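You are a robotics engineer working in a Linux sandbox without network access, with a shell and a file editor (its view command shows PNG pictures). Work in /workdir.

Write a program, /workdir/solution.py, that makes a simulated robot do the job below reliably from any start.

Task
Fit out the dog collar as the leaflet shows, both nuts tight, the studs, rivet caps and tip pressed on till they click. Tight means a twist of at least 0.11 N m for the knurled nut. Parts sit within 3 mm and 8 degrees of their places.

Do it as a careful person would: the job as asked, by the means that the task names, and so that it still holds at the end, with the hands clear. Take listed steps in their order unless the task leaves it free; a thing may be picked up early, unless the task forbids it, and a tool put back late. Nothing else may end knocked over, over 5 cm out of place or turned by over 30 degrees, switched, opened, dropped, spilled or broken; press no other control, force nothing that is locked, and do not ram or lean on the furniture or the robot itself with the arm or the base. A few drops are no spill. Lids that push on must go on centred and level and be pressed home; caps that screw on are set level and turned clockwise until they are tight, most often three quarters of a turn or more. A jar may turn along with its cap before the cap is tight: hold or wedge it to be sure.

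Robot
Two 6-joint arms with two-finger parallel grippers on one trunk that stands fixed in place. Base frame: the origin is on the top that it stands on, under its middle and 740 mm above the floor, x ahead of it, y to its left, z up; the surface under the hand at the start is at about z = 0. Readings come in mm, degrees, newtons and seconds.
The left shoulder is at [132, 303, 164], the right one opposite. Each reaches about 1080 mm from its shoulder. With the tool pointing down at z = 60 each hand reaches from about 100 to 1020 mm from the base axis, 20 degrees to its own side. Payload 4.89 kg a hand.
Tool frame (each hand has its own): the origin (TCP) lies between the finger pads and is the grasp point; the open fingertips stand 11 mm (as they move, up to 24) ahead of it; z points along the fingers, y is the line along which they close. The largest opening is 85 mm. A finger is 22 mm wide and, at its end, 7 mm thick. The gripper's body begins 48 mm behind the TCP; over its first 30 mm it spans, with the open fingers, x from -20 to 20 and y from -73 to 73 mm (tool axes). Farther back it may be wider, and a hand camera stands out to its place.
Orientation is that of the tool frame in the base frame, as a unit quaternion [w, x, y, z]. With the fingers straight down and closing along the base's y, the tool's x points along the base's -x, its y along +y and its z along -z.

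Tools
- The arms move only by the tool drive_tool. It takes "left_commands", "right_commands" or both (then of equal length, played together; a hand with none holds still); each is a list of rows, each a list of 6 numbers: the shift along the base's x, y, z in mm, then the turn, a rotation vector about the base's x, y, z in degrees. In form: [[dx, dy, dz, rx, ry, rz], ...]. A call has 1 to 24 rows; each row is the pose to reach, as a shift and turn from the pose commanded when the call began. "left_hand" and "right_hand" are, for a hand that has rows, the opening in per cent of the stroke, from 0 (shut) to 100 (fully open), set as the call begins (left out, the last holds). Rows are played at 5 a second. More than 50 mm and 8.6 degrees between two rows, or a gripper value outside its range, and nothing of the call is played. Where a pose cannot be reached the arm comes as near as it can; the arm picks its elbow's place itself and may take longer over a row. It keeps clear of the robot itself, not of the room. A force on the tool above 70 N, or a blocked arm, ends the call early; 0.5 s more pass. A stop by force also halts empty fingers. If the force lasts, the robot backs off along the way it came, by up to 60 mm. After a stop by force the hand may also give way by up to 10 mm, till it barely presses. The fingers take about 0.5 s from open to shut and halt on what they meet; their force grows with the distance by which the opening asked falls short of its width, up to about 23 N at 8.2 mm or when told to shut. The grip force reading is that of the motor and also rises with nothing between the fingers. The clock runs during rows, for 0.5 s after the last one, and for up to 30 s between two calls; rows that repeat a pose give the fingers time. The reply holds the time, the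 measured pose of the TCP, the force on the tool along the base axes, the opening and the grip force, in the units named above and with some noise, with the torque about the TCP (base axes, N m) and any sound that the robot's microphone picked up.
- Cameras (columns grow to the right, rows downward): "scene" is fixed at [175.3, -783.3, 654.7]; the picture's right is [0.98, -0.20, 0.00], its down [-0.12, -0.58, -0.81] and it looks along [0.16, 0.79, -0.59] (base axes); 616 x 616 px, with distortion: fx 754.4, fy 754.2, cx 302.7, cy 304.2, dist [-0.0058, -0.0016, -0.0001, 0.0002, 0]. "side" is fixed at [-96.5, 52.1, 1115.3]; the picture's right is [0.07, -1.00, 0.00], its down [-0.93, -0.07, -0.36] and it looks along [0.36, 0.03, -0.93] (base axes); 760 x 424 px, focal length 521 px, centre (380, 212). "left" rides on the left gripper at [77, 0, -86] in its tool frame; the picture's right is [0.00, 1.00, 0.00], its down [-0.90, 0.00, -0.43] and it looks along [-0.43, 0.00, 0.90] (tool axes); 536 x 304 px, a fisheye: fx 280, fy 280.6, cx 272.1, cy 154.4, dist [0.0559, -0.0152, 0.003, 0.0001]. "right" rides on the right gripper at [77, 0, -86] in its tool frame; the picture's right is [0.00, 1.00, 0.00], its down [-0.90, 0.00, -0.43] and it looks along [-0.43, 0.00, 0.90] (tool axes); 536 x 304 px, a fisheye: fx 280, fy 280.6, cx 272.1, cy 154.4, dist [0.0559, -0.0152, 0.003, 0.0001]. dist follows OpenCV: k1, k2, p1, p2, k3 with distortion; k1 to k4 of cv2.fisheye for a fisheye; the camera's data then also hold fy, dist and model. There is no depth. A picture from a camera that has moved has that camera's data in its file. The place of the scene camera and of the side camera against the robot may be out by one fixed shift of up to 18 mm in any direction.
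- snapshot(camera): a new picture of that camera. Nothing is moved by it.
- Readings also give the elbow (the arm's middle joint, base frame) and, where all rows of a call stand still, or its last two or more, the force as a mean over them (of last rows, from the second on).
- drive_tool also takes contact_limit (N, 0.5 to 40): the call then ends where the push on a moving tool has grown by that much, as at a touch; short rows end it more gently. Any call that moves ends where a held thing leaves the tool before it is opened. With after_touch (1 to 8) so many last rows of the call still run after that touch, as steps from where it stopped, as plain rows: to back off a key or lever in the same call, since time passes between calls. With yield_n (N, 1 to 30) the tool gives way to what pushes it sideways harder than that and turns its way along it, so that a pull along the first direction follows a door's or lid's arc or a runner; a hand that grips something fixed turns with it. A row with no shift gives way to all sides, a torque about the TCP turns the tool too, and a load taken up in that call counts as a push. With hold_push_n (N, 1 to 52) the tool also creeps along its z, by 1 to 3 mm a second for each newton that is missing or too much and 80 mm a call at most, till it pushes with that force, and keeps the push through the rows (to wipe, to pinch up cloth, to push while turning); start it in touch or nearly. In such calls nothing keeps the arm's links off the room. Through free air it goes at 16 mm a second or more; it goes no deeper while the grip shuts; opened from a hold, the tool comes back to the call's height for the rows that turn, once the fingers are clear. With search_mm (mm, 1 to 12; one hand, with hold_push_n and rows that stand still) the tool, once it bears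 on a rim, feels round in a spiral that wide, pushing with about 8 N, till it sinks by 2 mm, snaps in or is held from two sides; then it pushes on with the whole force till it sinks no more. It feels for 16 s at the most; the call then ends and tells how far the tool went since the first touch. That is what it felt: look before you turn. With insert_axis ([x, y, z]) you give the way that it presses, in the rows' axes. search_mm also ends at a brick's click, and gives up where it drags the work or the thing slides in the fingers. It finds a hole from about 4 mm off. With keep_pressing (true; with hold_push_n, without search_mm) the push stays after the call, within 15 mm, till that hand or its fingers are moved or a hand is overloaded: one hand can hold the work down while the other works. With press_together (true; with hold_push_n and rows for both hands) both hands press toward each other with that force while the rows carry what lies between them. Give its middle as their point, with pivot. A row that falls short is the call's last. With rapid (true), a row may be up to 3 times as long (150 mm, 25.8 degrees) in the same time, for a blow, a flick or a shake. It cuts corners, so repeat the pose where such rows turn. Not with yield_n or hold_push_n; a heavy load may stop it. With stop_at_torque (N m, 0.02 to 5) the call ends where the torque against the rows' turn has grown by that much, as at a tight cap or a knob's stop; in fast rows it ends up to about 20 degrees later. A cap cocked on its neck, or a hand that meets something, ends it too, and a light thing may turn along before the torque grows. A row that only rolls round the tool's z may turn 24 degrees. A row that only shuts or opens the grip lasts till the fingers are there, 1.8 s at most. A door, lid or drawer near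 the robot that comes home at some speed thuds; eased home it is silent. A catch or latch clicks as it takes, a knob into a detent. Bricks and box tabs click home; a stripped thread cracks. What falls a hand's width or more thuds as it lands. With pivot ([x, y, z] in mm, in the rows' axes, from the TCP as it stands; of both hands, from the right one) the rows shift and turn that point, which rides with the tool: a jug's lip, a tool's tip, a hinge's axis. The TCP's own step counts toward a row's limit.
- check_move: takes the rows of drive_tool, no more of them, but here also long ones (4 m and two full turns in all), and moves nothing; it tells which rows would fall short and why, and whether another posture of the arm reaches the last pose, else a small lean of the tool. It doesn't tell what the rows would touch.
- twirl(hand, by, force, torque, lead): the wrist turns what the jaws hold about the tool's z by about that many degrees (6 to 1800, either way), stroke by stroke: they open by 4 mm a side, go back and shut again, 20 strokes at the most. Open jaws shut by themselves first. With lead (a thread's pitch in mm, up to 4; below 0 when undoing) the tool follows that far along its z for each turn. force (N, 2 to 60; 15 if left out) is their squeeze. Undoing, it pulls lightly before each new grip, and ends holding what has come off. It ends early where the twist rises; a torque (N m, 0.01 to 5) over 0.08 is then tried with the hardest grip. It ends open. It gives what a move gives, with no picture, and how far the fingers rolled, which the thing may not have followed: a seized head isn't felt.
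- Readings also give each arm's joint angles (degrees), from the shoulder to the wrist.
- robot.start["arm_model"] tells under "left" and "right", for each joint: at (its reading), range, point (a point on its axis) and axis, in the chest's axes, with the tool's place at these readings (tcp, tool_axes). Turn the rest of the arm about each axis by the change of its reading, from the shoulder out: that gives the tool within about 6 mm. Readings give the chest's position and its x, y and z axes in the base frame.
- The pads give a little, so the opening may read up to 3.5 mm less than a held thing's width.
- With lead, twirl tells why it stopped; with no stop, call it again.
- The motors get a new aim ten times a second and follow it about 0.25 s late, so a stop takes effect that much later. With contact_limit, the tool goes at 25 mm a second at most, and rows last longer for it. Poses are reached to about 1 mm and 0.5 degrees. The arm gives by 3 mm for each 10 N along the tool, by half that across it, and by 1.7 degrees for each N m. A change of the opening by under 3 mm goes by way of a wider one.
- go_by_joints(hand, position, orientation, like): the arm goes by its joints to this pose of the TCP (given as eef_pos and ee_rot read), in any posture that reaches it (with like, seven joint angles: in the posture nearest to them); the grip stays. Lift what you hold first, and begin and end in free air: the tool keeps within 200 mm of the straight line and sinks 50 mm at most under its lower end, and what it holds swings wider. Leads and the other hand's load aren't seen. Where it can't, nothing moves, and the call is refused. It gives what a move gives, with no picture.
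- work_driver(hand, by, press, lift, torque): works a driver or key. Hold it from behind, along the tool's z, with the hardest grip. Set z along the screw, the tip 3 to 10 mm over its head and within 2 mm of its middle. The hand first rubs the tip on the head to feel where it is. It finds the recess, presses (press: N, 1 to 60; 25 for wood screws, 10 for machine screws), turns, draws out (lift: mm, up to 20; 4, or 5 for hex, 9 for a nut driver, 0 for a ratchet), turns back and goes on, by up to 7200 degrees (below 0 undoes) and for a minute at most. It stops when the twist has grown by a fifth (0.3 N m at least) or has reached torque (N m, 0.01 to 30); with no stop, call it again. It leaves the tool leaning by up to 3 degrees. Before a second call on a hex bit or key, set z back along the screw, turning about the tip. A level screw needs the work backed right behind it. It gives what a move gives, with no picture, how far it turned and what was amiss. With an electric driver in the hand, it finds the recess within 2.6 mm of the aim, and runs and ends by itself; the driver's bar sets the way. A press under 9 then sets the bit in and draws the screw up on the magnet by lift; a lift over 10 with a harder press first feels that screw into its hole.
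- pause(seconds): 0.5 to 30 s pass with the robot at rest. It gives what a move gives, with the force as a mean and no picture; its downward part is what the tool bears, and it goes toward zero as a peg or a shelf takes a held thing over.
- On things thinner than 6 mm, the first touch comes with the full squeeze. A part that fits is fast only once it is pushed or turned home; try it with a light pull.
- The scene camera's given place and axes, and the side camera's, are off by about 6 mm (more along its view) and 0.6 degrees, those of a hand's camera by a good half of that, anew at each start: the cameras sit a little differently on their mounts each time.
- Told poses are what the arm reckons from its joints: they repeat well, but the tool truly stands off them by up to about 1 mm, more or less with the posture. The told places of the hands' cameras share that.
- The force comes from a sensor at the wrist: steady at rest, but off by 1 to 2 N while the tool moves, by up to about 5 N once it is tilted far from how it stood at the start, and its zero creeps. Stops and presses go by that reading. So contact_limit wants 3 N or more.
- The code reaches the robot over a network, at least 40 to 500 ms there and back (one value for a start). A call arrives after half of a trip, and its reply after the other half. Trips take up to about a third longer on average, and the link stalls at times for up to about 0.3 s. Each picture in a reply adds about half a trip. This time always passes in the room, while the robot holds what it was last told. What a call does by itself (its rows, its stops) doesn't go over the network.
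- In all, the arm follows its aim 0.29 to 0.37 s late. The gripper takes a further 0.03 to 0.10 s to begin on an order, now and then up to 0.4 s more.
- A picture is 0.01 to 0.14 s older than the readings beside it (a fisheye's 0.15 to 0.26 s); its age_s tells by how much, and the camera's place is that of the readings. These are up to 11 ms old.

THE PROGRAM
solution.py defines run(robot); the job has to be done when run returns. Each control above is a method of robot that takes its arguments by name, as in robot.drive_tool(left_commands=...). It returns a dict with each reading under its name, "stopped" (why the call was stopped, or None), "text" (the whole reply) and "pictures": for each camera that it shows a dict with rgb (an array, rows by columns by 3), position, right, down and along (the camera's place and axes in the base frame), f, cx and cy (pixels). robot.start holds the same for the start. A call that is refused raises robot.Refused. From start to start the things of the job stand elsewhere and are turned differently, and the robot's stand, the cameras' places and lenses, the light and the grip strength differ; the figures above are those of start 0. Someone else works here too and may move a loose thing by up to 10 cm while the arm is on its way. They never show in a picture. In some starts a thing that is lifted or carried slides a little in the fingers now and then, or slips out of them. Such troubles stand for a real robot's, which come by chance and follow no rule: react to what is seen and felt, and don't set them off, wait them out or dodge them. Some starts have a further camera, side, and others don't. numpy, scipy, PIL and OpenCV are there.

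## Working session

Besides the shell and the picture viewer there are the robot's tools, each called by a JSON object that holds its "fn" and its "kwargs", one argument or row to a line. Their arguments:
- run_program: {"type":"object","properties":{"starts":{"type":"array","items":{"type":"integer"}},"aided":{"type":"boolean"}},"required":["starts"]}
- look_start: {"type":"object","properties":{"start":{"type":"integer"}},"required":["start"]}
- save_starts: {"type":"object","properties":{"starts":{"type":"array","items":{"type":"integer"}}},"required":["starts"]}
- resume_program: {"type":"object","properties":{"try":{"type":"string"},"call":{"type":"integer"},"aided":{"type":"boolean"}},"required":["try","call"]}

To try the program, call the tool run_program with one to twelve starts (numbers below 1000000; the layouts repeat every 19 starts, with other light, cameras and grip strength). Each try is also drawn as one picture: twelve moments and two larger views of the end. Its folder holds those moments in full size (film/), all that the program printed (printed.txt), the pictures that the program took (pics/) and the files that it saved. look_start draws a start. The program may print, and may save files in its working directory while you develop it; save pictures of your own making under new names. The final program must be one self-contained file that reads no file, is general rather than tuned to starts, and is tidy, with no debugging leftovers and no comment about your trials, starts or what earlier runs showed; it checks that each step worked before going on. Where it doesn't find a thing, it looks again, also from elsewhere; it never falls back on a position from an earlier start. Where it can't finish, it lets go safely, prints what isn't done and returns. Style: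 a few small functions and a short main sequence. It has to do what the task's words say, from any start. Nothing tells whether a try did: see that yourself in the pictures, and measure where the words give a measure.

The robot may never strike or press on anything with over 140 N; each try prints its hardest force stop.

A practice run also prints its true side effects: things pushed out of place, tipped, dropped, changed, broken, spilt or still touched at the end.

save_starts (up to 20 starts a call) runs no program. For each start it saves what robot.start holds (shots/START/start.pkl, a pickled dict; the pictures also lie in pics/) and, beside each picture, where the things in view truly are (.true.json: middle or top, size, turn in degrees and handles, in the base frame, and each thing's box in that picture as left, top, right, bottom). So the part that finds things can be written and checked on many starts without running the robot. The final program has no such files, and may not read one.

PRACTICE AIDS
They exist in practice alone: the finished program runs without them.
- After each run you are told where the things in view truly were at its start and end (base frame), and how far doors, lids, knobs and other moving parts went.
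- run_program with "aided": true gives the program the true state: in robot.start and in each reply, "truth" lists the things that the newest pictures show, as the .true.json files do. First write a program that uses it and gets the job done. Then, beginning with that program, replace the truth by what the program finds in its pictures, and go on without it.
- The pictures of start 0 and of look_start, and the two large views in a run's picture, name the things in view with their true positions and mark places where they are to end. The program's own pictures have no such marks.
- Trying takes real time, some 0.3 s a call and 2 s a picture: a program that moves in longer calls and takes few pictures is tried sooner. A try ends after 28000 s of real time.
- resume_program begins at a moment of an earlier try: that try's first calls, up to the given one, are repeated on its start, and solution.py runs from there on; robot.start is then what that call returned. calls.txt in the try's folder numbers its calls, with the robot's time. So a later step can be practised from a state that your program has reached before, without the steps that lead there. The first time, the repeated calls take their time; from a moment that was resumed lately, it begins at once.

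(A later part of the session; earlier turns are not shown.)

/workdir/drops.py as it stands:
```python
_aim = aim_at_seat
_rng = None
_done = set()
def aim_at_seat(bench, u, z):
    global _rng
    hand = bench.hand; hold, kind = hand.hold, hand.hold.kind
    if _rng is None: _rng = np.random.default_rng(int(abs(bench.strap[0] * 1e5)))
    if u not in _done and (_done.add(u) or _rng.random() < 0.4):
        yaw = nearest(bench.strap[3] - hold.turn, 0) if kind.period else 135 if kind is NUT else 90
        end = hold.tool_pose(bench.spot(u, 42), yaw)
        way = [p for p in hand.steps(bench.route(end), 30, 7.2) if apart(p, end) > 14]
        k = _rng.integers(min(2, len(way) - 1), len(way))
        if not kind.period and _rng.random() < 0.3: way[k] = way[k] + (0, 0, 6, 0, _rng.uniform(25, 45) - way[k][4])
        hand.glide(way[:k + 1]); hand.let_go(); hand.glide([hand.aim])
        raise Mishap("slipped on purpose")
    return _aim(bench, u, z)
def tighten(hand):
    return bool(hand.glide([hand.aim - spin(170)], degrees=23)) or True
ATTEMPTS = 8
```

View /workdir/v/a.png

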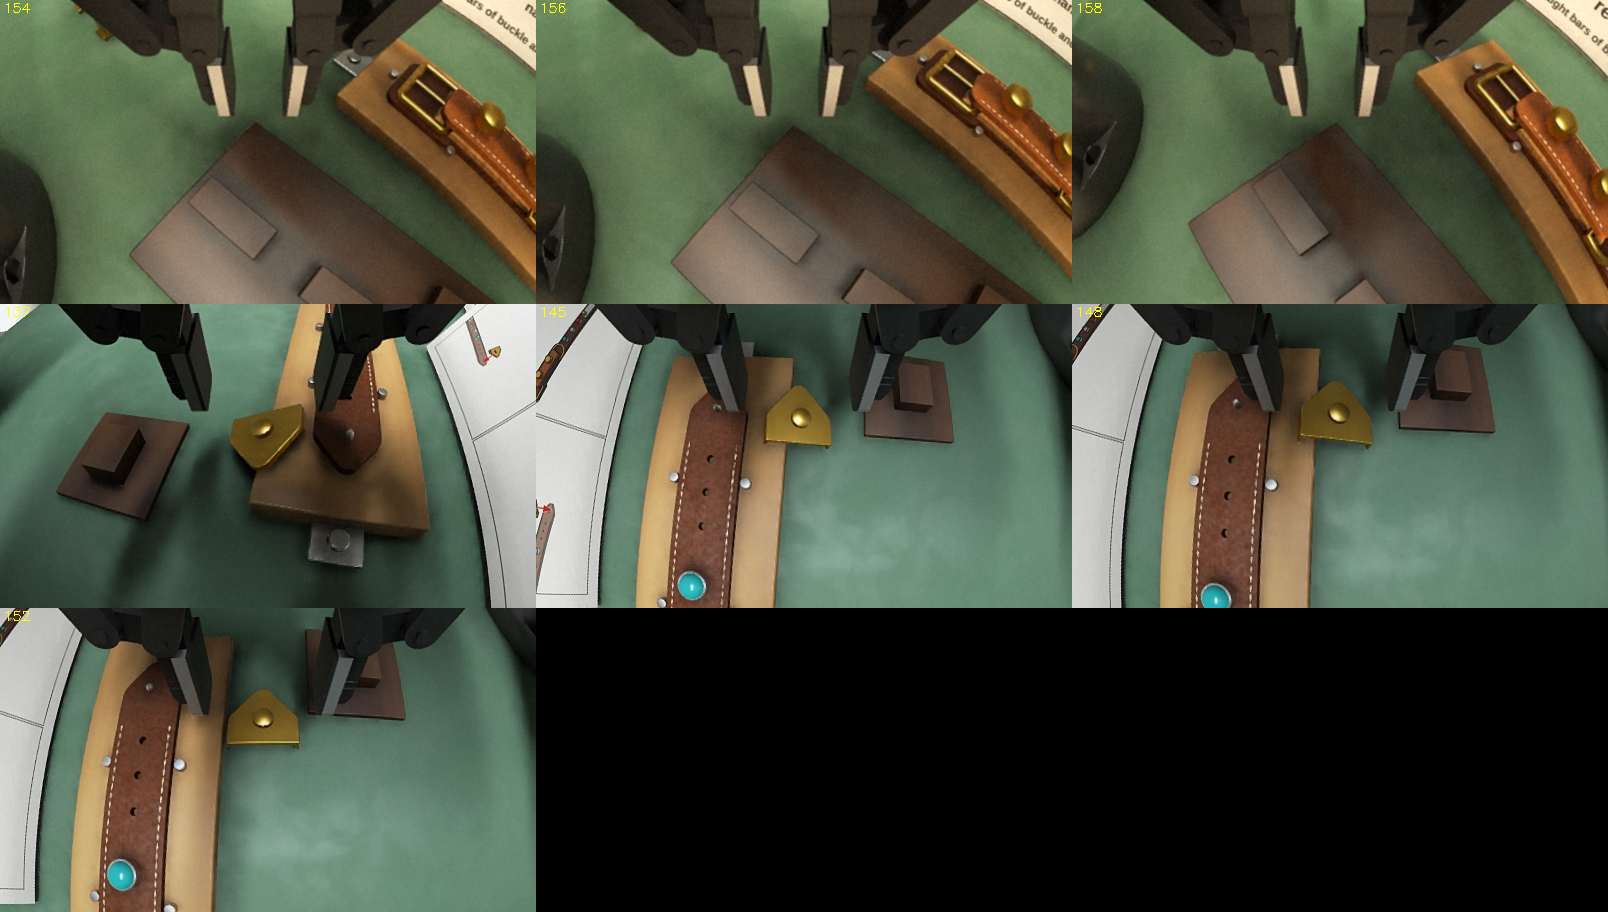

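```bash
cd /workdir && cat > /tmp/s.py <<'EOF'
import glob,re,numpy as np,collections
R=collections.defaultdict(list); F=collections.defaultdict(list)
for f in glob.glob('runs/02[4-7]_*/log.txt'):
    prev=None
    for l in open(f):
        m=re.match(r'LOCATE (\w+ \w+) ([\d.]+) \[(.*?)\] TRUE (.*)',l)
        if l.startswith(('PICK','=====','MISHAP','ROOM','HELD')): prev=None
        if not m or m.group(1).split()[1] not in('nut','cap','stud'): continue
        p=np.array(eval(m.group(3))); t=m.group(4)
        if prev is None: prev=(float(m.group(2)),p); continue
        real=m.group(1).split()[1] in t and np.hypot(*(np.array(eval(re.search(r'\[.*?\]',t).group(0)))[:2]-p[:2]))<10
        ap=np.hypot(*(p-prev[1])[:2]); sh=float(m.group(2))
        if sh>=.36 and (p[4]>45 or ap<2.5): R[(bool(real),p[4]>45)].append((sh,prev[0],round(ap,1)))
        prev=None
for k,v in R.items():
    v=np.array(v); print(k,len(v),[np.percentile(v[:,i],[0,5,25,50,75,95,100]).round(2).tolist() for i in range(3)])
print(sorted(R[(False,True)])[-40:]); print(sorted(R[(True,True)])[:30])
EOF
python3 /tmp/s.py | sed 's/np.float64//g; s/np.True_/True/; s/np.False_/False/'
```

```text
(True, False) 401 [[0.47, 0.58, 0.68, 0.76, 0.83, 0.9, 0.98], [0.39, 0.5, 0.6, 0.71, 0.81, 0.89, 0.95], [0.0, 0.1, 0.3, 0.5, 0.7, 1.5, 2.4]]
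(True, True) 203 [[0.41, 0.47, 0.54, 0.6, 0.67, 0.8, 0.89], [0.31, 0.36, 0.42, 0.5, 0.59, 0.76, 0.91], [0.1, 0.5, 1.0, 1.6, 2.6, 4.4, 8.2]]
(False, True) 119 [[0.36, 0.37, 0.41, 0.46, 0.56, 0.7, 0.78], [0.18, 0.28, 0.34, 0.4, 0.46, 0.55, 0.63], [0.4, 0.89, 1.95, 3.3, 5.7, 13.15, 18.9]]
[(0.52, 0.47, (4.5)), (0.52, 0.57, (0.6)), (0.53, 0.34, (14.8)), (0.53, 0.39, (12.2)), (0.54, 0.44, (1.4)), (0.54, 0.44, (2.0)), (0.54, 0.58, (18.9)), (0.55, 0.32, (3.6)), (0.55, 0.43, (4.0)), (0.55, 0.43, (4.4)), (0.56, 0.33, (7.0)), (0.57, 0.45, (5.0)), (0.57, 0.45, (5.7)), (0.59, 0.33, (3.9)), (0.6, 0.33, (2.3)), (0.6, 0.43, (12.1)), (0.6, 0.47, (3.0)), (0.61, 0.29, (2.4)), (0.61, 0.42, (5.2)), (0.62, 0.44, (4.9)), (0.63, 0.35, (2.1)), (0.63, 0.37, (6.0)), (0.63, 0.52, (5.2)), (0.63, 0.52, (5.5)), (0.64, 0.56, (7.0)), (0.65, 0.34, (18.7)), (0.66, 0.5, (5.5)), (0.67, 0.34, (0.6)), (0.67, 0.51, (4.8)), (0.68, 0.45, (5.8)), (0.69, 0.34, (6.3)), (0.69, 0.55, (4.7)), (0.7, 0.46, (5.6)), (0.7, 0.51, (5.1)), (0.7, 0.6, (2.6)), (0.7, 0.63, (10.8)), (0.71, 0.39, (7.7)), (0.75, 0.57, (4.1)), (0.77, 0.48, (1.8)), (0.78, 0.54, (1.6))]
[(0.41, 0.5, (4.4)), (0.42, 0.32, (1.8)), (0.42, 0.43, (1.0)), (0.43, 0.48, (1.0)), (0.44, 0.31, (3.0)), (0.45, 0.49, (4.2)), (0.46, 0.54, (2.6)), (0.46, 0.62, (1.1)), (0.47, 0.39, (1.5)), (0.47, 0.5, (5.7)), (0.47, 0.54, (2.0)), (0.48, 0.37, (0.8)), (0.48, 0.45, (1.5)), (0.48, 0.48, (0.9)), (0.48, 0.54, (1.6)), (0.48, 0.55, (3.0)), (0.48, 0.63, (2.0)), (0.49, 0.7, (1.4)), (0.5, 0.43, (2.2)), (0.5, 0.5, (0.5)), (0.5, 0.56, (3.9)), (0.5, 0.59, (0.9)), (0.51, 0.33, (3.0)), (0.51, 0.39, (2.3)), (0.51, 0.42, (0.9)), (0.51, 0.43, (2.8)), (0.51, 0.47, (1.2)), (0.51, 0.53, (1.4)), (0.51, 0.56, (1.3)), (0.51, 0.64, (1.4))]
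```

```bash
cd /workdir && wc -l vision.py motion.py job.py debug.py drops.py
```

```text
  386 vision.py
   99 motion.py
  649 job.py
   44 debug.py
   19 drops.py
 1197 total
```

```bash
cd /workdir && cat job.py
```

```text
STEPS = [(BUCKLE, -239, 17), (RING, -129, 17), (TAB, -183, 21.5), (NUT, -205, 32), (NUT, -161, 32),
         (PLATE, 30, 17), (CAP, -2, 20), (CAP, 62, 20), (TEAL, -95, 17), (CONE, -63, 17), (RED, -31, 17),
         (RED, 91, 17), (CONE, 123, 17), (TEAL, 155, 17), (TIP, 250, 17)]
LOOKOUTS = np.array([(390, 330, 250, 0, 5), (390, 100, 250, 0, 5), (390, -150, 250, 0, 5), (390, -400, 250, 0, 5),
                     (330, -520, 250, 0, 45), (330, -310, 250, 0, 45), (320, -110, 250, 0, 42),
                     (320, 100, 250, 0, 42), (320, 300, 250, 0, 42)], float)
# Heights that a part may lie at, and how far from the strap's middle line:
# the table, the floor of the parts rest, its blocks or the jig, the strap.
FLOORS = {0: (34, np.inf), 5: (34, np.inf), 13: (14, np.inf), 19: (0, 26)}
COLUMNS = ((0, 0), (60, 420), (60, -420))
PLAN = np.dstack(np.meshgrid(np.arange(0.0, 640, 2), np.arange(-640.0, 640, 2), 3.0))
CARRY = 72.0
YAWS = (-115, 145)
THREAD = 0.8
TIGHT = 0.12
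ATTEMPTS = 10
SURE = 3.0


def apart(pose, other):
    return np.hypot(pose[0] - other[0], pose[1] - other[1])


def backed(pose, distance):
    """The tool pose drawn back along the fingers."""
    return np.r_[pose[:3] - distance * attitude(*pose[3:])[:, 2], pose[3:]]


def lift(z):
    return np.array([0, 0, z, 0, 0])


def spin(degrees):
    return np.array([0, 0, 0, degrees, 0])


@dataclass(eq=False)
class Lead:
    """A place where a part was seen."""
    score: float
    kind: Kind
    pose: np.ndarray


@dataclass
class Hold:
    """How a part sits in the hand."""
    kind: Kind
    offset: np.ndarray  # its origin in the tool frame
    turn: float         # its yaw less the tool's
    level: float        # the tool's pitch at which it is level, or as near to that as the hand can lean
    tumbled: bool

    def tool_pose(self, origin, yaw, lean=0.0):
        pitch = self.level + lean * np.cos(np.radians(self.turn))
        return np.r_[origin[:3] - attitude(yaw, pitch) @ self.offset, yaw, pitch]


class Bench:
    """The hand at work, the strap with what is fitted to it, and what was seen on the table."""

    def __init__(self, hand):
        self.hand, self.attempt, self.tries = hand, 0, 0
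        self.strap, self.model = np.array([390.0, 0, 0, -90, 0]), list(STRAP)
        self.surveyed, self.bare, self.leads, self.missed = [], None, [], []

    def route(self, pose):
        """A way over the table in front of the jig that keeps away from the leaflet and the robot's columns."""
        start, end = (backed(p, max(CARRY - p[2], 0) / np.cos(np.radians(p[4]))) for p in (self.hand.aim, pose))
        beside = max(min(start[1], end[1]) - self.hand.base[1], 0)
        near = max(240, self.hand.base[0] + np.sqrt(max(265 ** 2 - beside ** 2, 0)))
        far = max(near, self.strap[0] - 60 * (abs(start[1] - end[1]) > 100))
        lane = [np.r_[np.clip(p[0], near, far), p[1:]] for p in (start, end)]
        return [start, *(lane if apart(start, end) > 60 else []), end, pose]

    def go(self, pose, width=None):
        """Move to the pose; low down behind the strap, where the leaflet stands, the hand feels its way."""
        *way, over, pose = self.route(pose)
        if over[0] > self.strap[0] + 50 and over[2] < 200:
            stopped = self.hand.glide(way, width) or self.hand.glide([over, pose], contact_limit=10)
        else:
            stopped = self.hand.glide([*way, over, pose], width)
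        if stopped or np.linalg.norm((self.hand.pose - pose)[:3]) > 8:
            raise Mishap(stopped or "the arm fell short")

    def look_from(self, pose, width=None):
        self.go(pose, width)
        return self.hand.look()

    def unfitted(self, view):
        """The view without the small parts that are fitted, so that none is taken for a loose one."""
        for solid in self.model[len(STRAP):]:
            if np.ptp(solid, axis=0).max() < 20:
                view.hide(place(solid, self.strap))
        return view

    @property
    def variation(self):
        """0, 1 or -1: further tries look and approach from other sides."""
        return (self.tries + 1) % 3 - 1

    def along(self, pose):
        """The place in the strap's own frame."""
        return (pose[..., :3] - self.strap[:3]) @ frame(self.strap[3])

    def spot(self, u, z, strap=None):
        strap = self.strap if strap is None else strap
        return np.r_[place(np.array([u, 0, z]), strap), strap[3], 0]

    def strap_in(self, view, kind, part):
        """The strap's pose in a close view that also shows this part."""
        view.hide(place(np.vstack(kind.solids), part))
        strap, share = align([view], self.model, self.strap, [1.5, 1.5, 1, 0.2, 0.1])
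        note("STRAP", share, (strap - self.strap))  # dev
        return strap if share > 0.4 else self.strap


def find_strap(view):
    """The strap's rough pose in a picture from high up, and how well the picture bears it out."""
    fits = [align([view], STRAP, pose * (1, 1, 0, 1, 1), [20, 20, 10, 3, 0], (6, 4, 3, 2))
            for _, pose in sightings([view], [view.focus], 350, JIG, 12)]
    pose, share = max(fits, key=lambda fit: fit[1])
    return np.r_[pose[:2], 0, nearest(pose[3], 0), 0], share


def calibrate(bench, far):
    """Fit the strap's place and the camera's mount to far views and to near views from three sides."""
    near = [bench.look_from(np.r_[bench.spot(-150, CARRY)[:3], yaw, 0]) for yaw in (0, -90, 90)]
    mount, spread, fits = bench.hand.camera.mount, [8, 8, 0, 1, 0], []
    rough, _ = align(far + near[:1], STRAP, bench.strap, spread, (6, 4, 3), [0, 0, 6, 0.4, 0.4, 0.4])
    first = mount.copy()
    for shift in product((0, -7, 7), repeat=2):
        mount[:] = first + np.r_[shift, 0, 0, 0, 0]
        guess = rough + np.r_[near[0].told_axes[:2, :2] @ shift, 0, 0, 0]
        fits.append((*align(near, STRAP, guess, spread, (12, 9, 7, 5, 3, 2), [4, 4, 3, 0.2, 0.2, 0.2]), mount.copy()))
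    strap, share, mount[:] = max(fits, key=lambda fit: fit[1])
    bench.strap, _ = align(far + near, STRAP, strap, spread, (3, 2, 1.5, 1.5), [4, 4, 6, 0.4, 0.4, 0.4])
    note("CALIB", bench.strap, share, mount)  # dev
    return share > 0.57


def identify(views, middles, reach, kinds, floor=None):
    """Leads for parts of these kinds; of several at one place only the best is kept."""
    leads = []
    for kind in kinds:
        found = sightings(views, middles, reach, kind, kind.stand + (kind.floor if floor is None else floor))
        for score, pose in found:
            again = [other for other, where in found if apart(pose, where) < 5][1:] or [0.5 * score]
            leads.append(Lead(0.7 * score + 0.3 * again[0] if len(views) > 1 else score, kind, pose))
    kept = []
    for lead in sorted(leads, key=lambda lead: -lead.score):
        if all(apart(lead.pose, other.pose) > max(lead.kind.radius, other.kind.radius, 12) * 0.8 for other in kept):
            kept.append(lead)
    return kept


def lookalikes(kind):
    return [other for other in PARTS if abs(other.radius - kind.radius) < 5]


def guises(kind):
    """What a part may be taken for: a stone that has tumbled shows mostly steel."""
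    return [kind, CONE] if kind in STONES else [kind]


def allowed(bench, pose, was_bare):
    """Whether a part of this job may be sought at this place: not on the robot, the other job or the leaflet."""
    (u, v, _), x, y = bench.along(pose), PLAN[..., 0], PLAN[..., 1]
    way = (x > bench.strap[0] + 50) & (x < pose[0] + 10) & (abs(y - pose[1]) < 40)
    behind_cards = v > 230 or np.sum(bench.bare[way] < 0) > 500
    on_robot = min(apart(pose, column) for column in COLUMNS) < 70
    return not (behind_cards or on_robot) and (was_bare or -440 < u < 600)


def remember(bench, lead):
    """Keep a lead, unless there is a better one of its kind at that place."""
    same = [old for old in bench.leads if old.kind is lead.kind and np.linalg.norm((old.pose - lead.pose)[:3]) < 4.9]
    bench.leads = [old for old in bench.leads if old not in same] + [max(same + [lead], key=lambda lead: lead.score)]


def note_parts(bench, views, kinds):
    """Remember the parts that the views show where this job's parts are laid out."""
    for lead in identify(views, [view.focus for view in views], 270, kinds):
        u, v, _ = bench.along(lead.pose)
        misplaced = abs(u) < 315 and abs(v) < 40 or v > 40 and lead.kind.floor
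        if lead.score > lead.kind.least and not misplaced and allowed(bench, lead.pose, False):
            remember(bench, lead)


def bare_table(view):
    """For each place of the plan, a value over 0 if the view shows bare table there."""
    return view.sample(view.free * (view.materials["table"] - 0.4), view.project(PLAN))


def survey(bench):
    """Find the strap, calibrate the camera on it and look over the table for the parts."""
    for y in (20, -200, 220):
        bench.hand.camera.mount[:] = 0
        high = bench.look_from(np.array([390, y, HIGH, 0, 10]), 85)
        bench.strap, share = find_strap(high)
        if share > 0.66:
            views = [bench.look_from(pose) for pose in LOOKOUTS]
            if calibrate(bench, [high] + views[:4]):
                bench.surveyed, bench.bare = list(zip(LOOKOUTS, views)), sum(map(bare_table, views))
                note_parts(bench, views, PARTS)
                for lead in [l for l in bench.leads if l.score > l.kind.least]: note("LEAD", lead.kind.name, lead.score, lead.pose, true(lead.pose))  # dev
                return
    raise Mishap("the strap was not found")


def note_changes(bench, kind, view, earlier):
    """Remember where a part of this kind may have come to lie since the survey."""
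    view.keep_changes(earlier)
    for floor, (inner, outer) in FLOORS.items():
        for score, pose in sightings([view], [view.focus], 300, kind, floor + kind.stand, 3):
            u, v, _ = bench.along(pose)
            bare = bench.bare[apart(PLAN.T, pose).T < 8] > 0
            was_bare = bare.all() and pose[0] > 0
            possible = was_bare or inner <= np.hypot(max(abs(u) - 250, 0), v) < outer and v < 55
            if score > 0.12 and possible and (not was_bare if floor else bare.any()) and allowed(bench, pose, was_bare):
                remember(bench, Lead(score, kind, pose))
    note("AGAIN", [f"{l.score:.2f} {l.pose[:3].round()}" for l in sorted(bench.leads, key=lambda l: -l.score) if l.kind is kind][:4])  # dev


def leads_for(bench, kind):
    """Yield places to try for a part. One that is lost is sought near its last place, among the changes, then anew."""
    def remembered(least, last=None):
        def worth(lead):
            return lead.score * (1 if last is None or apart(lead.pose, last) < 120 else 0.4)

        while leads := [lead for lead in bench.leads if lead.kind is kind and worth(lead) > least]:
            best = max(leads, key=worth)
            bench.leads = [lead for lead in bench.leads if lead is not best]
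            yield best.pose

    def look_round(shift, last):
        for lookout, earlier in sorted(bench.surveyed, key=lambda pair: apart(last, pair[1].focus)):
            with suppress(Mishap):
                bench.go(lookout + (0, shift, 0, 0, 0), 85)
            view = bench.unfitted(bench.hand.look())
            if shift:
                note_parts(bench, [view], lookalikes(kind))
            elif apart(view.eye, earlier.eye) < 6:
                fresh = bare_table(view)
                note_changes(bench, kind, view, earlier)
                bench.bare = np.where(fresh > 0.3, np.maximum(fresh, bench.bare), bench.bare)
            yield from remembered(kind.least + 0.08, None if shift else last)
        yield from islice(remembered(0, last), 8)

    if not bench.attempt:
        yield from islice(remembered(kind.least), 1)
    yield from remembered(1)
    last_place = bench.hand.aim
    yield from look_round(0, last_place)
    yield from look_round(70 * bench.variation or -35, last_place)


def locate(view, kind, guess):
    """The pose of a part that lies the right way up near the guess, and how well the view bears it out."""
    score, pose = sightings([view], [guess], 12, kind, guess[2], 1)[0]
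    if kind.colour == "wire":
        return pose, score
    fits = [align([view], kind.solids, pose + np.r_[shift * view.tool_axes[:2, 0], 0, 0, 0],
                  [2, 2, 0, 4 * bool(kind.period), 0]) for shift in (0, -3, 3)]
    return max(fits, key=lambda fit: fit[1])


def recognise(view, kind, guess):
    """The rough pose of the thing near the guess, unless it looks more like another part."""
    floor = guess[2] - kind.stand
    rivals = guises(kind) if floor > 10 and not kind.period else lookalikes(kind)
    for lead in identify([view], [guess], 12, rivals, floor):
        if lead.kind in guises(kind) and lead.score > lead.kind.least / 2:
            pose, share = locate(view, lead.kind, lead.pose)
            note("LOCATE", kind.name, share, pose, true(pose))  # dev
            return pose
    raise Mishap(f"no {kind.name} is there")


def examine(view, kind, rough):
    """The part's exact pose from close up; the pitch of a round part that has tumbled is its tilt."""
    if kind.period:
        pose, share = locate(view, kind, rough)
    else:
        _, middle = max((sightings([view], [rough], 12, guise, rough[2], 1)[0] for guise in guises(kind)), key=lambda seen: seen[0])
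        score, share, pose = max(postures(view, kind, middle, (0, 90, 118, 140, 180)), key=lambda fit: fit[0])
        if pose[4] and kind in STONES and max(fit[0] for fit in postures(view, CONE, middle, (0,))) > score:
            share = 0
    note("LOCATE", kind.name, share, pose, true(pose))  # dev
    if share < 0.36 or apart(rough, pose) > 2.5 and not tumbled(pose):
        raise Mishap(f"no {kind.name} is there")
    return pose


def tumbled(pose):
    return pose[4] > 45


@dataclass
class Grip:
    """A way to take a part."""
    yaw: float
    width: float
    aside: float = 0.0  # how far off the part's middle the fingers stand, along the tool's x
    tilt: float = 0.0

    def pose(self, kind, part):
        """The tool pose for it; tilted fingers take the part near their lower corner."""
        part = part if kind.period else np.r_[part[:3], 0, 0]
        yaw = nearest(part[3], self.yaw, 90) if kind.period else self.yaw
        pitch = self.tilt + part[4] * np.cos(np.radians(part[3] - yaw))
        axes = attitude(yaw, pitch)
        shift = np.sign(self.tilt) * max(0, 10 - 1.3 / np.tan(np.radians(abs(self.tilt) + 1e-3)))
        tips = place(np.array(kind.grip, float), part) + shift * axes[:, 0] + frame(yaw) @ (self.aside, 0, 0)
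        floor = 0 if part[2] == kind.floor + kind.stand else part[2] - kind.stand
        tips[2] = max(tips[2], floor + (0.9 if self.tilt else 0.3) + 11 * abs(axes[2, 0]))
        return np.r_[tips - finger_length(self.width) * axes[:, 2], yaw, pitch]

    def suits(self, kind):
        """Whether the part can be seated as it is held."""
        return kind.snaps and not kind.period or not (self.tilt or self.aside)
< truncated lines 322-339 >
...48)).all(2), view.sample(higher, on_jig - corner),
                                   view.sample(taken, view.project(points)) > 0.5), weights=np.minimum(14 - abs(tips[..., 0]), 5))
    return share


def grips(kind, pose, tilts):
    """The grips for a part: round ones also off their middle, the buckle also crosswise beside its rest."""
    if kind.period:
        options = [Grip(pose[3] + turn, kind.width, 0, tilt) for turn in range(-540, 361, 180) for tilt in tilts]
        if kind is BUCKLE:
            options += [Grip(grip.yaw + 90, np.ptp(kind.face[0][:, 0]), 15, grip.tilt) for grip in options]
    else:
        ways = [(0, tilt) for tilt in tilts] + [(aside, 0) for aside in (4, -4, 7, -7)]
        options = [Grip(yaw, kind.width + 8 * tumbled(pose), *way) for yaw in range(-105, YAWS[1], 15) for way in ways]
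        if tumbled(pose) and len(tilts) > 1:
            turns = range(-540, 541, 30 if pose[4] == 180 else 360)
            options += [Grip(pose[3] + turn, kind.width, 0, tilt) for turn in turns for tilt in (-25, 0, 15)]
    return [grip for grip in options if YAWS[0] <= grip.yaw <= YAWS[1]]


def plan_grip(bench, kind, pose, view=None):
    """The simplest grip that the arm reaches, that the camera can watch and that leaves room for the fingers."""
    hand, behind = bench.hand, pose[0] > bench.strap[0]
    room = crowding(bench, view, kind, pose) if view and not kind.period else lambda *_: 0

    def cost(grip):
        askew = 0.1 * abs(grip.yaw - 30 * bench.variation) if behind else 0.02 * abs(grip.yaw - 75 * bench.variation)
        upright = replace(grip, tilt=0).pose(kind, pose)
        misses = sum(apart(old, upright) < 6 and abs(nearest(old[3] - grip.yaw, 0, 180)) < 10 for old in bench.missed)
        return 300 * room(upright, grip.width) + 50 * misses + askew + grip.tilt + abs(grip.aside) + 40 * (grip.width != kind.width)

    for grip in sorted(grips(kind, pose, (0,) if behind else (0, 15, 25, 35, 45)), key=cost):
        grasp = grip.pose(kind, pose)
        eye = backed(grasp, 95)[:3] + attitude(*grasp[3:]) @ hand.camera.place
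        way = bench.route(backed(grasp, 95)) + [backed(grasp, -12), grasp + lift(15), backed(grasp + lift(15), 45)]
        if apart(backed(grasp, 260), hand.base) > 225 and apart(eye, COLUMNS[0]) > 90 and hand.reaches(way):
            note("PLAN", grasp, f"w{grip.width} a{grip.aside} t{grip.tilt} cost", cost(grip))  # dev
            return grip
    raise Mishap(f"the {kind.name} is out of reach")


def approach(bench, kind, guess):
    """Bring the open fingers over the part near the guess, looking twice; returns its pose and a grip for it."""
    hand = bench.hand
    hand.grip(kind.width + MARGIN)
    view = bench.look_from(backed(plan_grip(bench, kind, guess).pose(kind, guess), 95))
    bench.unfitted(view)
    rough = recognise(view, kind, guess)
    grip = plan_grip(bench, kind, rough, view)
    bench.go(backed(grip.pose(kind, rough), 95), grip.width + MARGIN)
    if hand.glide([backed(grip.pose(kind, rough), 28)], mm=5, contact_limit=8):
        raise Mishap("something is in the way")
    pose = examine(hand.look(), kind, rough)
    if tumbled(pose):
        grip = plan_grip(bench, kind, pose, view)
        bench.go(backed(grip.pose(kind, pose), 40), grip.width + MARGIN)
    return pose, grip


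def hold_of(hand, kind, pose, grip):
    """How the part sits in this grip; leaning the hand can right a tumbled one whose top faces the camera."""
    offset = (pose[:3] + (0, 0, 7 * tumbled(pose)) - hand.pose[:3]) @ hand.axes * (1, 0, 1)
    turn = nearest(pose[3] - grip.pose(kind, pose)[3], 0) if kind.period or tumbled(pose) else 0
    if tumbled(pose) and grip.width == kind.width:
        return Hold(kind, offset, 180, 52, True)
    return Hold(kind, offset, turn, grip.tilt, tumbled(pose))


def pick(bench, kind, pose, grip):
    """Take up the part under the hand; tells whether it can be seated in that grip."""
    hand, grasp = bench.hand, grip.pose(kind, pose)
    touched = hand.glide([backed(grasp, 24), backed(grasp, 4), grasp], mm=4, contact_limit=5)
    hindered = hand.pose[2] > grasp[2] + 2
    if touched or not hindered:
        hand.grip(grip.width - 14 if kind.period else 0)
        hand.hold = hold_of(hand, kind, pose, grip)
        exact = -3.5 < hand.width - grip.width < 1.5 and not hindered and not tumbled(pose)
        if hand.width > (grip.width - 10 if kind.period else 7) and not hand.glide([hand.aim + lift(15)], mm=5, contact_limit=8):
            bench.leads = [lead for lead in bench.leads if apart(lead.pose, pose) > kind.radius + 5]
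            return exact and grip.suits(kind) and pose[2] - kind.stand in (0, kind.floor)
        hand.let_go()
    if touched and kind.period and abs(bench.along(pose)[1]) > 38:
        pose = drag_clear(bench, kind, pose)
    again = any(apart(old, pose) < 15 for old in bench.missed)
    bench.missed.append(grasp)
    bench.leads.append(Lead(0.25 if again else SURE, kind, np.r_[pose[:4], kind.lean]))
    raise Mishap(f"the {kind.name} was missed")


def open_table(bench):
    """For each place of the plan, how far the bare table reaches round it."""
    return 2 * cv2.distanceTransform(np.uint8(bench.bare > 0), cv2.DIST_L2, 5)


def drag_clear(bench, kind, pose):
    """Draw a flat part that the fingers cannot get round to where the table is more open; returns its new pose."""
    hand = bench.hand
    paths = pose[:2] + np.arange(0, 120, 4)[:, None, None] * circle(1)
    room = cv2.remap(open_table(bench), np.float32(paths - PLAN[0, 0, :2]) / 2, None, cv2.INTER_LINEAR)
    room *= np.cumprod(room > room[0] - 3, axis=0) * (paths[..., 0] > min(pose[0] - 1, 200))
    goal = paths.reshape(-1, 2)[np.minimum(room, 45).argmax()]
    top = np.r_[pose[:2], finger_length(0), hand.aim[3], 0]
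    bench.go(top + lift(35))
    hand.grip(0)
    lower(hand, top, 0, 3)
    hand.glide([np.r_[goal, hand.aim[2:]]], mm=4, hold_push_n=3)
    hand.glide([hand.aim + lift(25)], mm=10)
    note("DRAGGED", pose, goal)  # dev
    return np.r_[hand.aim[:2], kind.stand, pose[3:]]


def free_places(bench, hold):
    """Yield poses for the held part on the bare table in front of the strap, roomy ones near the hand first."""
    kind, x, y = hold.kind, PLAN[..., 0], PLAN[..., 1]
    room = open_table(bench) * (x > 160) * (x < bench.strap[0]) * (np.hypot(x, y) > 185)
    room *= (abs(y) < 330) & (np.hypot(x - 60, abs(y) - 420) > 280)
    needed = max(kind.radius + 10, kind.width / 2 + 24, 50 * hold.tumbled)
    worth = np.minimum(room, needed) - 0.02 * apart(PLAN.T, bench.hand.aim).T
    for _ in range(20):
        pose = np.r_[PLAN.reshape(-1, 3)[worth.argmax(), :2], kind.stand, hold.turn, kind.lean]
        note("ROOM", room.ravel()[worth.argmax()], pose)  # dev
        yield pose
        worth[apart(PLAN.T, pose).T < 35] = -np.inf


def put_down(bench):
    """Set the held part where it is easily taken up, a tumbled one with its top toward the robot."""
    hand, hold, kind = bench.hand, bench.hand.hold, bench.hand.hold.kind
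    yaw = np.clip(nearest(180 - hold.turn, 15), *YAWS) * hold.tumbled
    for part in free_places(bench, hold):
        pose = hold.tool_pose(part + lift(7 * hold.tumbled), yaw, kind.lean)
        with suppress(Mishap):
            if hand.reaches(bench.route(pose)) and plan_grip(bench, kind, part).suits(kind):
                break
    bench.go(pose + lift(22))
    if lower(hand, pose, 2, 3) > 4:
        lower(hand, pose, 2, 3)
    hand.let_go()
    bench.leads.append(Lead(SURE, kind, part))


def fetch(bench, kind):
    """Find a part of this kind and take it up in a grip that suits its seat."""
    if bench.hand.hold:
        put_down(bench)
    for bench.tries, guess in enumerate(islice(leads_for(bench, kind), 16), bench.attempt):
        try:
            pose, grip = approach(bench, kind, guess)
        except Mishap as mishap:  # dev
            note("PICK FAILED", mishap, guess)  # dev
            continue  # dev
        except Mishap:
            continue
        if pick(bench, kind, pose, grip):
            return
        put_down(bench)
    raise Mishap(f"no {kind.name} could be taken up")


def held_pose(view, hold, yaw, slack):
    """Where the picture shows the held part, unless it has slid too far in the fingers."""
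    kind, loose = hold.kind, bool(hold.kind.period)
    due = np.r_[view.tcp + view.tool_axes @ hold.offset, yaw + hold.turn, 0]
    fits = [align([view], kind.solids, due + np.r_[shift * view.tool_axes[:, 0], 0, 0], [1.5, 1.5, 0, loose, 3 * loose])
            for shift in (0, 2.5, -2.5, 5)]
    pose, share = max(fits, key=lambda fit: fit[1] - 0.05 * apart(fit[0], due))
    note("HELD", kind.name, "fit", share, (pose - due)[:3] @ view.tool_axes, pose[4], [f[1] for f in fits], due, true(due))  # dev
    if share < 0.3 or apart(pose, due) > 1.8 + slack or abs(pose[4]) > 4 + slack:
        raise Mishap(f"the {kind.name} has slid in the fingers")
    return (pose + due) / 2


def aim_at_seat(bench, u, z):
    """Carry the part over its seat; returns the tool pose that seats it, from one picture of both."""
    hold, kind = bench.hand.hold, bench.hand.hold.kind
    yaw = nearest(bench.strap[3] - hold.turn, 0) if kind.period else YAWS[1] - 10 if kind is NUT else 90
    view = bench.look_from(hold.tool_pose(bench.spot(u, 42), yaw))
    part = held_pose(view, hold, yaw, 0.3 * bench.attempt)
    return np.r_[view.tcp + (bench.spot(u, z, bench.strap_in(view, kind, part)) - part)[:3], yaw, hold.level]


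def lower(hand, pose, depth, force):
    """Go down to this depth under the pose or till the part bears; returns how high over the pose that is."""
    hand.glide([pose + lift(-depth)], mm=1.3, contact_limit=force)
    note("LOWERED", force, hand.pose - pose, hand.clicked)  # dev
    return hand.pose[2] - pose[2]


def regrip(hand, pose):
    hand.grip(NUT.width + 8)
    hand.glide([np.r_[hand.aim[:3], pose[3:]], pose], degrees=23)
    hand.grip(0)


def wring(hand, pose):
    """Twist the nut slowly, and on while the fingers slip; tells whether the twist got high enough."""
    regrip(hand, pose)
    reached = hand.glide([hand.aim - spin(120)], degrees=6, stop_at_torque=TIGHT)
    note("WRING", bool(reached), hand.pose[3] - pose[3], true(hand.pose))  # dev
    hand.glide([hand.aim - spin(50)], degrees=6)
    return reached


def tighten(hand):
    """Turn the nut down stroke by stroke; tells whether it got tight."""
    top = hand.aim
    for stroke in range(16):
        pose = top + lift(-THREAD * min(stroke * 250 / 360, 6))
        if stroke:
            regrip(hand, pose)
        stopped = hand.glide([hand.aim - spin(250)], degrees=23, stop_at_torque=0.13)
        note("STROKE", stroke, bool(stopped), true(hand.pose))  # dev
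        if (stopped or stroke >= 8) and wring(hand, pose) and wring(hand, pose):
            return True
    print("A nut does not show the twist that is asked for.")
    return False


def press_on_top(hand, kind, seat, force):
    """Press the part home with the shut fingers."""
    pose = np.r_[seat[:3], hand.aim[3], 0] + lift(np.vstack(kind.solids)[:, 2].max() + finger_length(0))
    hand.glide([hand.aim + lift(22), pose + lift(12)], mm=10)
    hand.grip(0)
    lower(hand, pose, force / 2, force)
    hand.glide([pose + lift(12)], mm=6)


def slip_on(hand, kind, pose):
    """Lower the part and, where it catches, feel round for its seat; tells whether it went on."""
    if lower(hand, pose, 1.5, 4) < 3 or (caught := lower(hand, pose, 1.5, 4)) < 3:
        return True
    if kind.colour != "wire":
        hand.glide([hand.aim], hold_push_n=14 if kind is TIP else 8, search_mm=2.5)
        note("SEARCHED", hand.pose - pose, hand.clicked)  # dev
    left = hand.pose[2] - pose[2]
    return hand.clicked or left < 3.5 or kind is TIP and left < caught - 1.3


def seat(bench, u, z):
    """Set the held part on its seat and let go; tells whether it has clicked home or is screwed tight."""
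    hand, kind = bench.hand, bench.hand.hold.kind
    pose = aim_at_seat(bench, u, z)
    hand.clicked = False
    hand.glide([np.r_[pose[:2], hand.aim[2], pose[3:]], pose + lift(min(12, 40 - z))], mm=4)
    if not slip_on(hand, kind, pose):
        raise Mishap(f"the {kind.name} does not go on")
    if kind.snaps and not hand.clicked:
        lower(hand, pose, 5, 11)
    tight = kind is NUT and tighten(hand)
    hand.let_go()
    for force in (22, 35):
        if kind.snaps and not hand.clicked:
            press_on_top(hand, kind, bench.spot(u, z), force)
    return hand.clicked if kind.snaps else tight


def inspect(bench, kind, u, z, fast):
    """Check in a picture that a part which is not fast lies in its place; add the part to the strap's model."""
    bench.hand.glide([bench.hand.aim + lift(10)], mm=5)
    view = bench.look_from(backed(bench.hand.aim, 40))
    due = bench.spot(u, z - 6 * THREAD * (kind is NUT))
    if kind.colour == "wire":
        share, pose = sightings([view], [due], 8, kind, z, 1, list(due[3] + np.arange(-12, 13, 2)))[0]
    else:
        pose, share = align([view], kind.solids, due, [1.5, 1.5, 0, 2 * bool(kind.period), 0], (4, 3, 2, 1.5))
    due = bench.spot(u, due[2], bench.strap_in(view, kind, pose))
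    note("SEATED", kind.name, fast, share, (pose - due)[[0, 1, 3]], due, true(due))  # dev
    placed = share > 0.4 and apart(pose, due) < (1.5 if kind is NUT else 2.5) and abs(pose[3] - due[3]) < 7
    if not fast and not placed:
        bench.leads.append(Lead(SURE, kind, np.r_[pose[:2], z, pose[3:]]))
        raise Mishap(f"the {kind.name} is not in its place")
    if kind.snaps and not fast:
        print(f"The {kind.name} is in its place, but no click was heard.")
    bench.model += [place(solid, np.r_[bench.along(pose), pose[3] - bench.strap[3], 0]) for solid in kind.solids]


def fit(bench, kind, u, z):
    """Fetch a part, seat it and check it, with further attempts where that goes wrong."""
    for bench.attempt in range(ATTEMPTS):
        try:
            note("=====", kind.name, u)  # dev
            fetch(bench, kind)
            return inspect(bench, kind, u, z, seat(bench, u, z))
        except Mishap as mishap:
            note("MISHAP", mishap)  # dev
            if "slipped" in str(mishap): dropped(bench, kind)  # dev
            trouble = mishap
    raise trouble


def withdraw(bench):
    """Set down what is still held and take the hand clear."""
    with suppress(Mishap):
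        if bench.hand.hold:
            put_down(bench)
    with suppress(Mishap):
        bench.go(np.array([330, 0, 250, 0, 0.0]))


def run(robot):
    bench, todo = Bench(Hand(robot, "right")), list(STEPS)
    try:
        Hand(robot, "left").park()
        bench.hand.glide([raised(bench.hand.aim, HIGH)])
        survey(bench)
        while todo:
            fit(bench, *todo[0])
            del todo[0]
    except (Mishap, robot.Refused) as trouble:
        print(f"Stopped: {trouble}. Not fitted:", ", ".join(kind.name for kind, *_ in todo))
    withdraw(bench)
```

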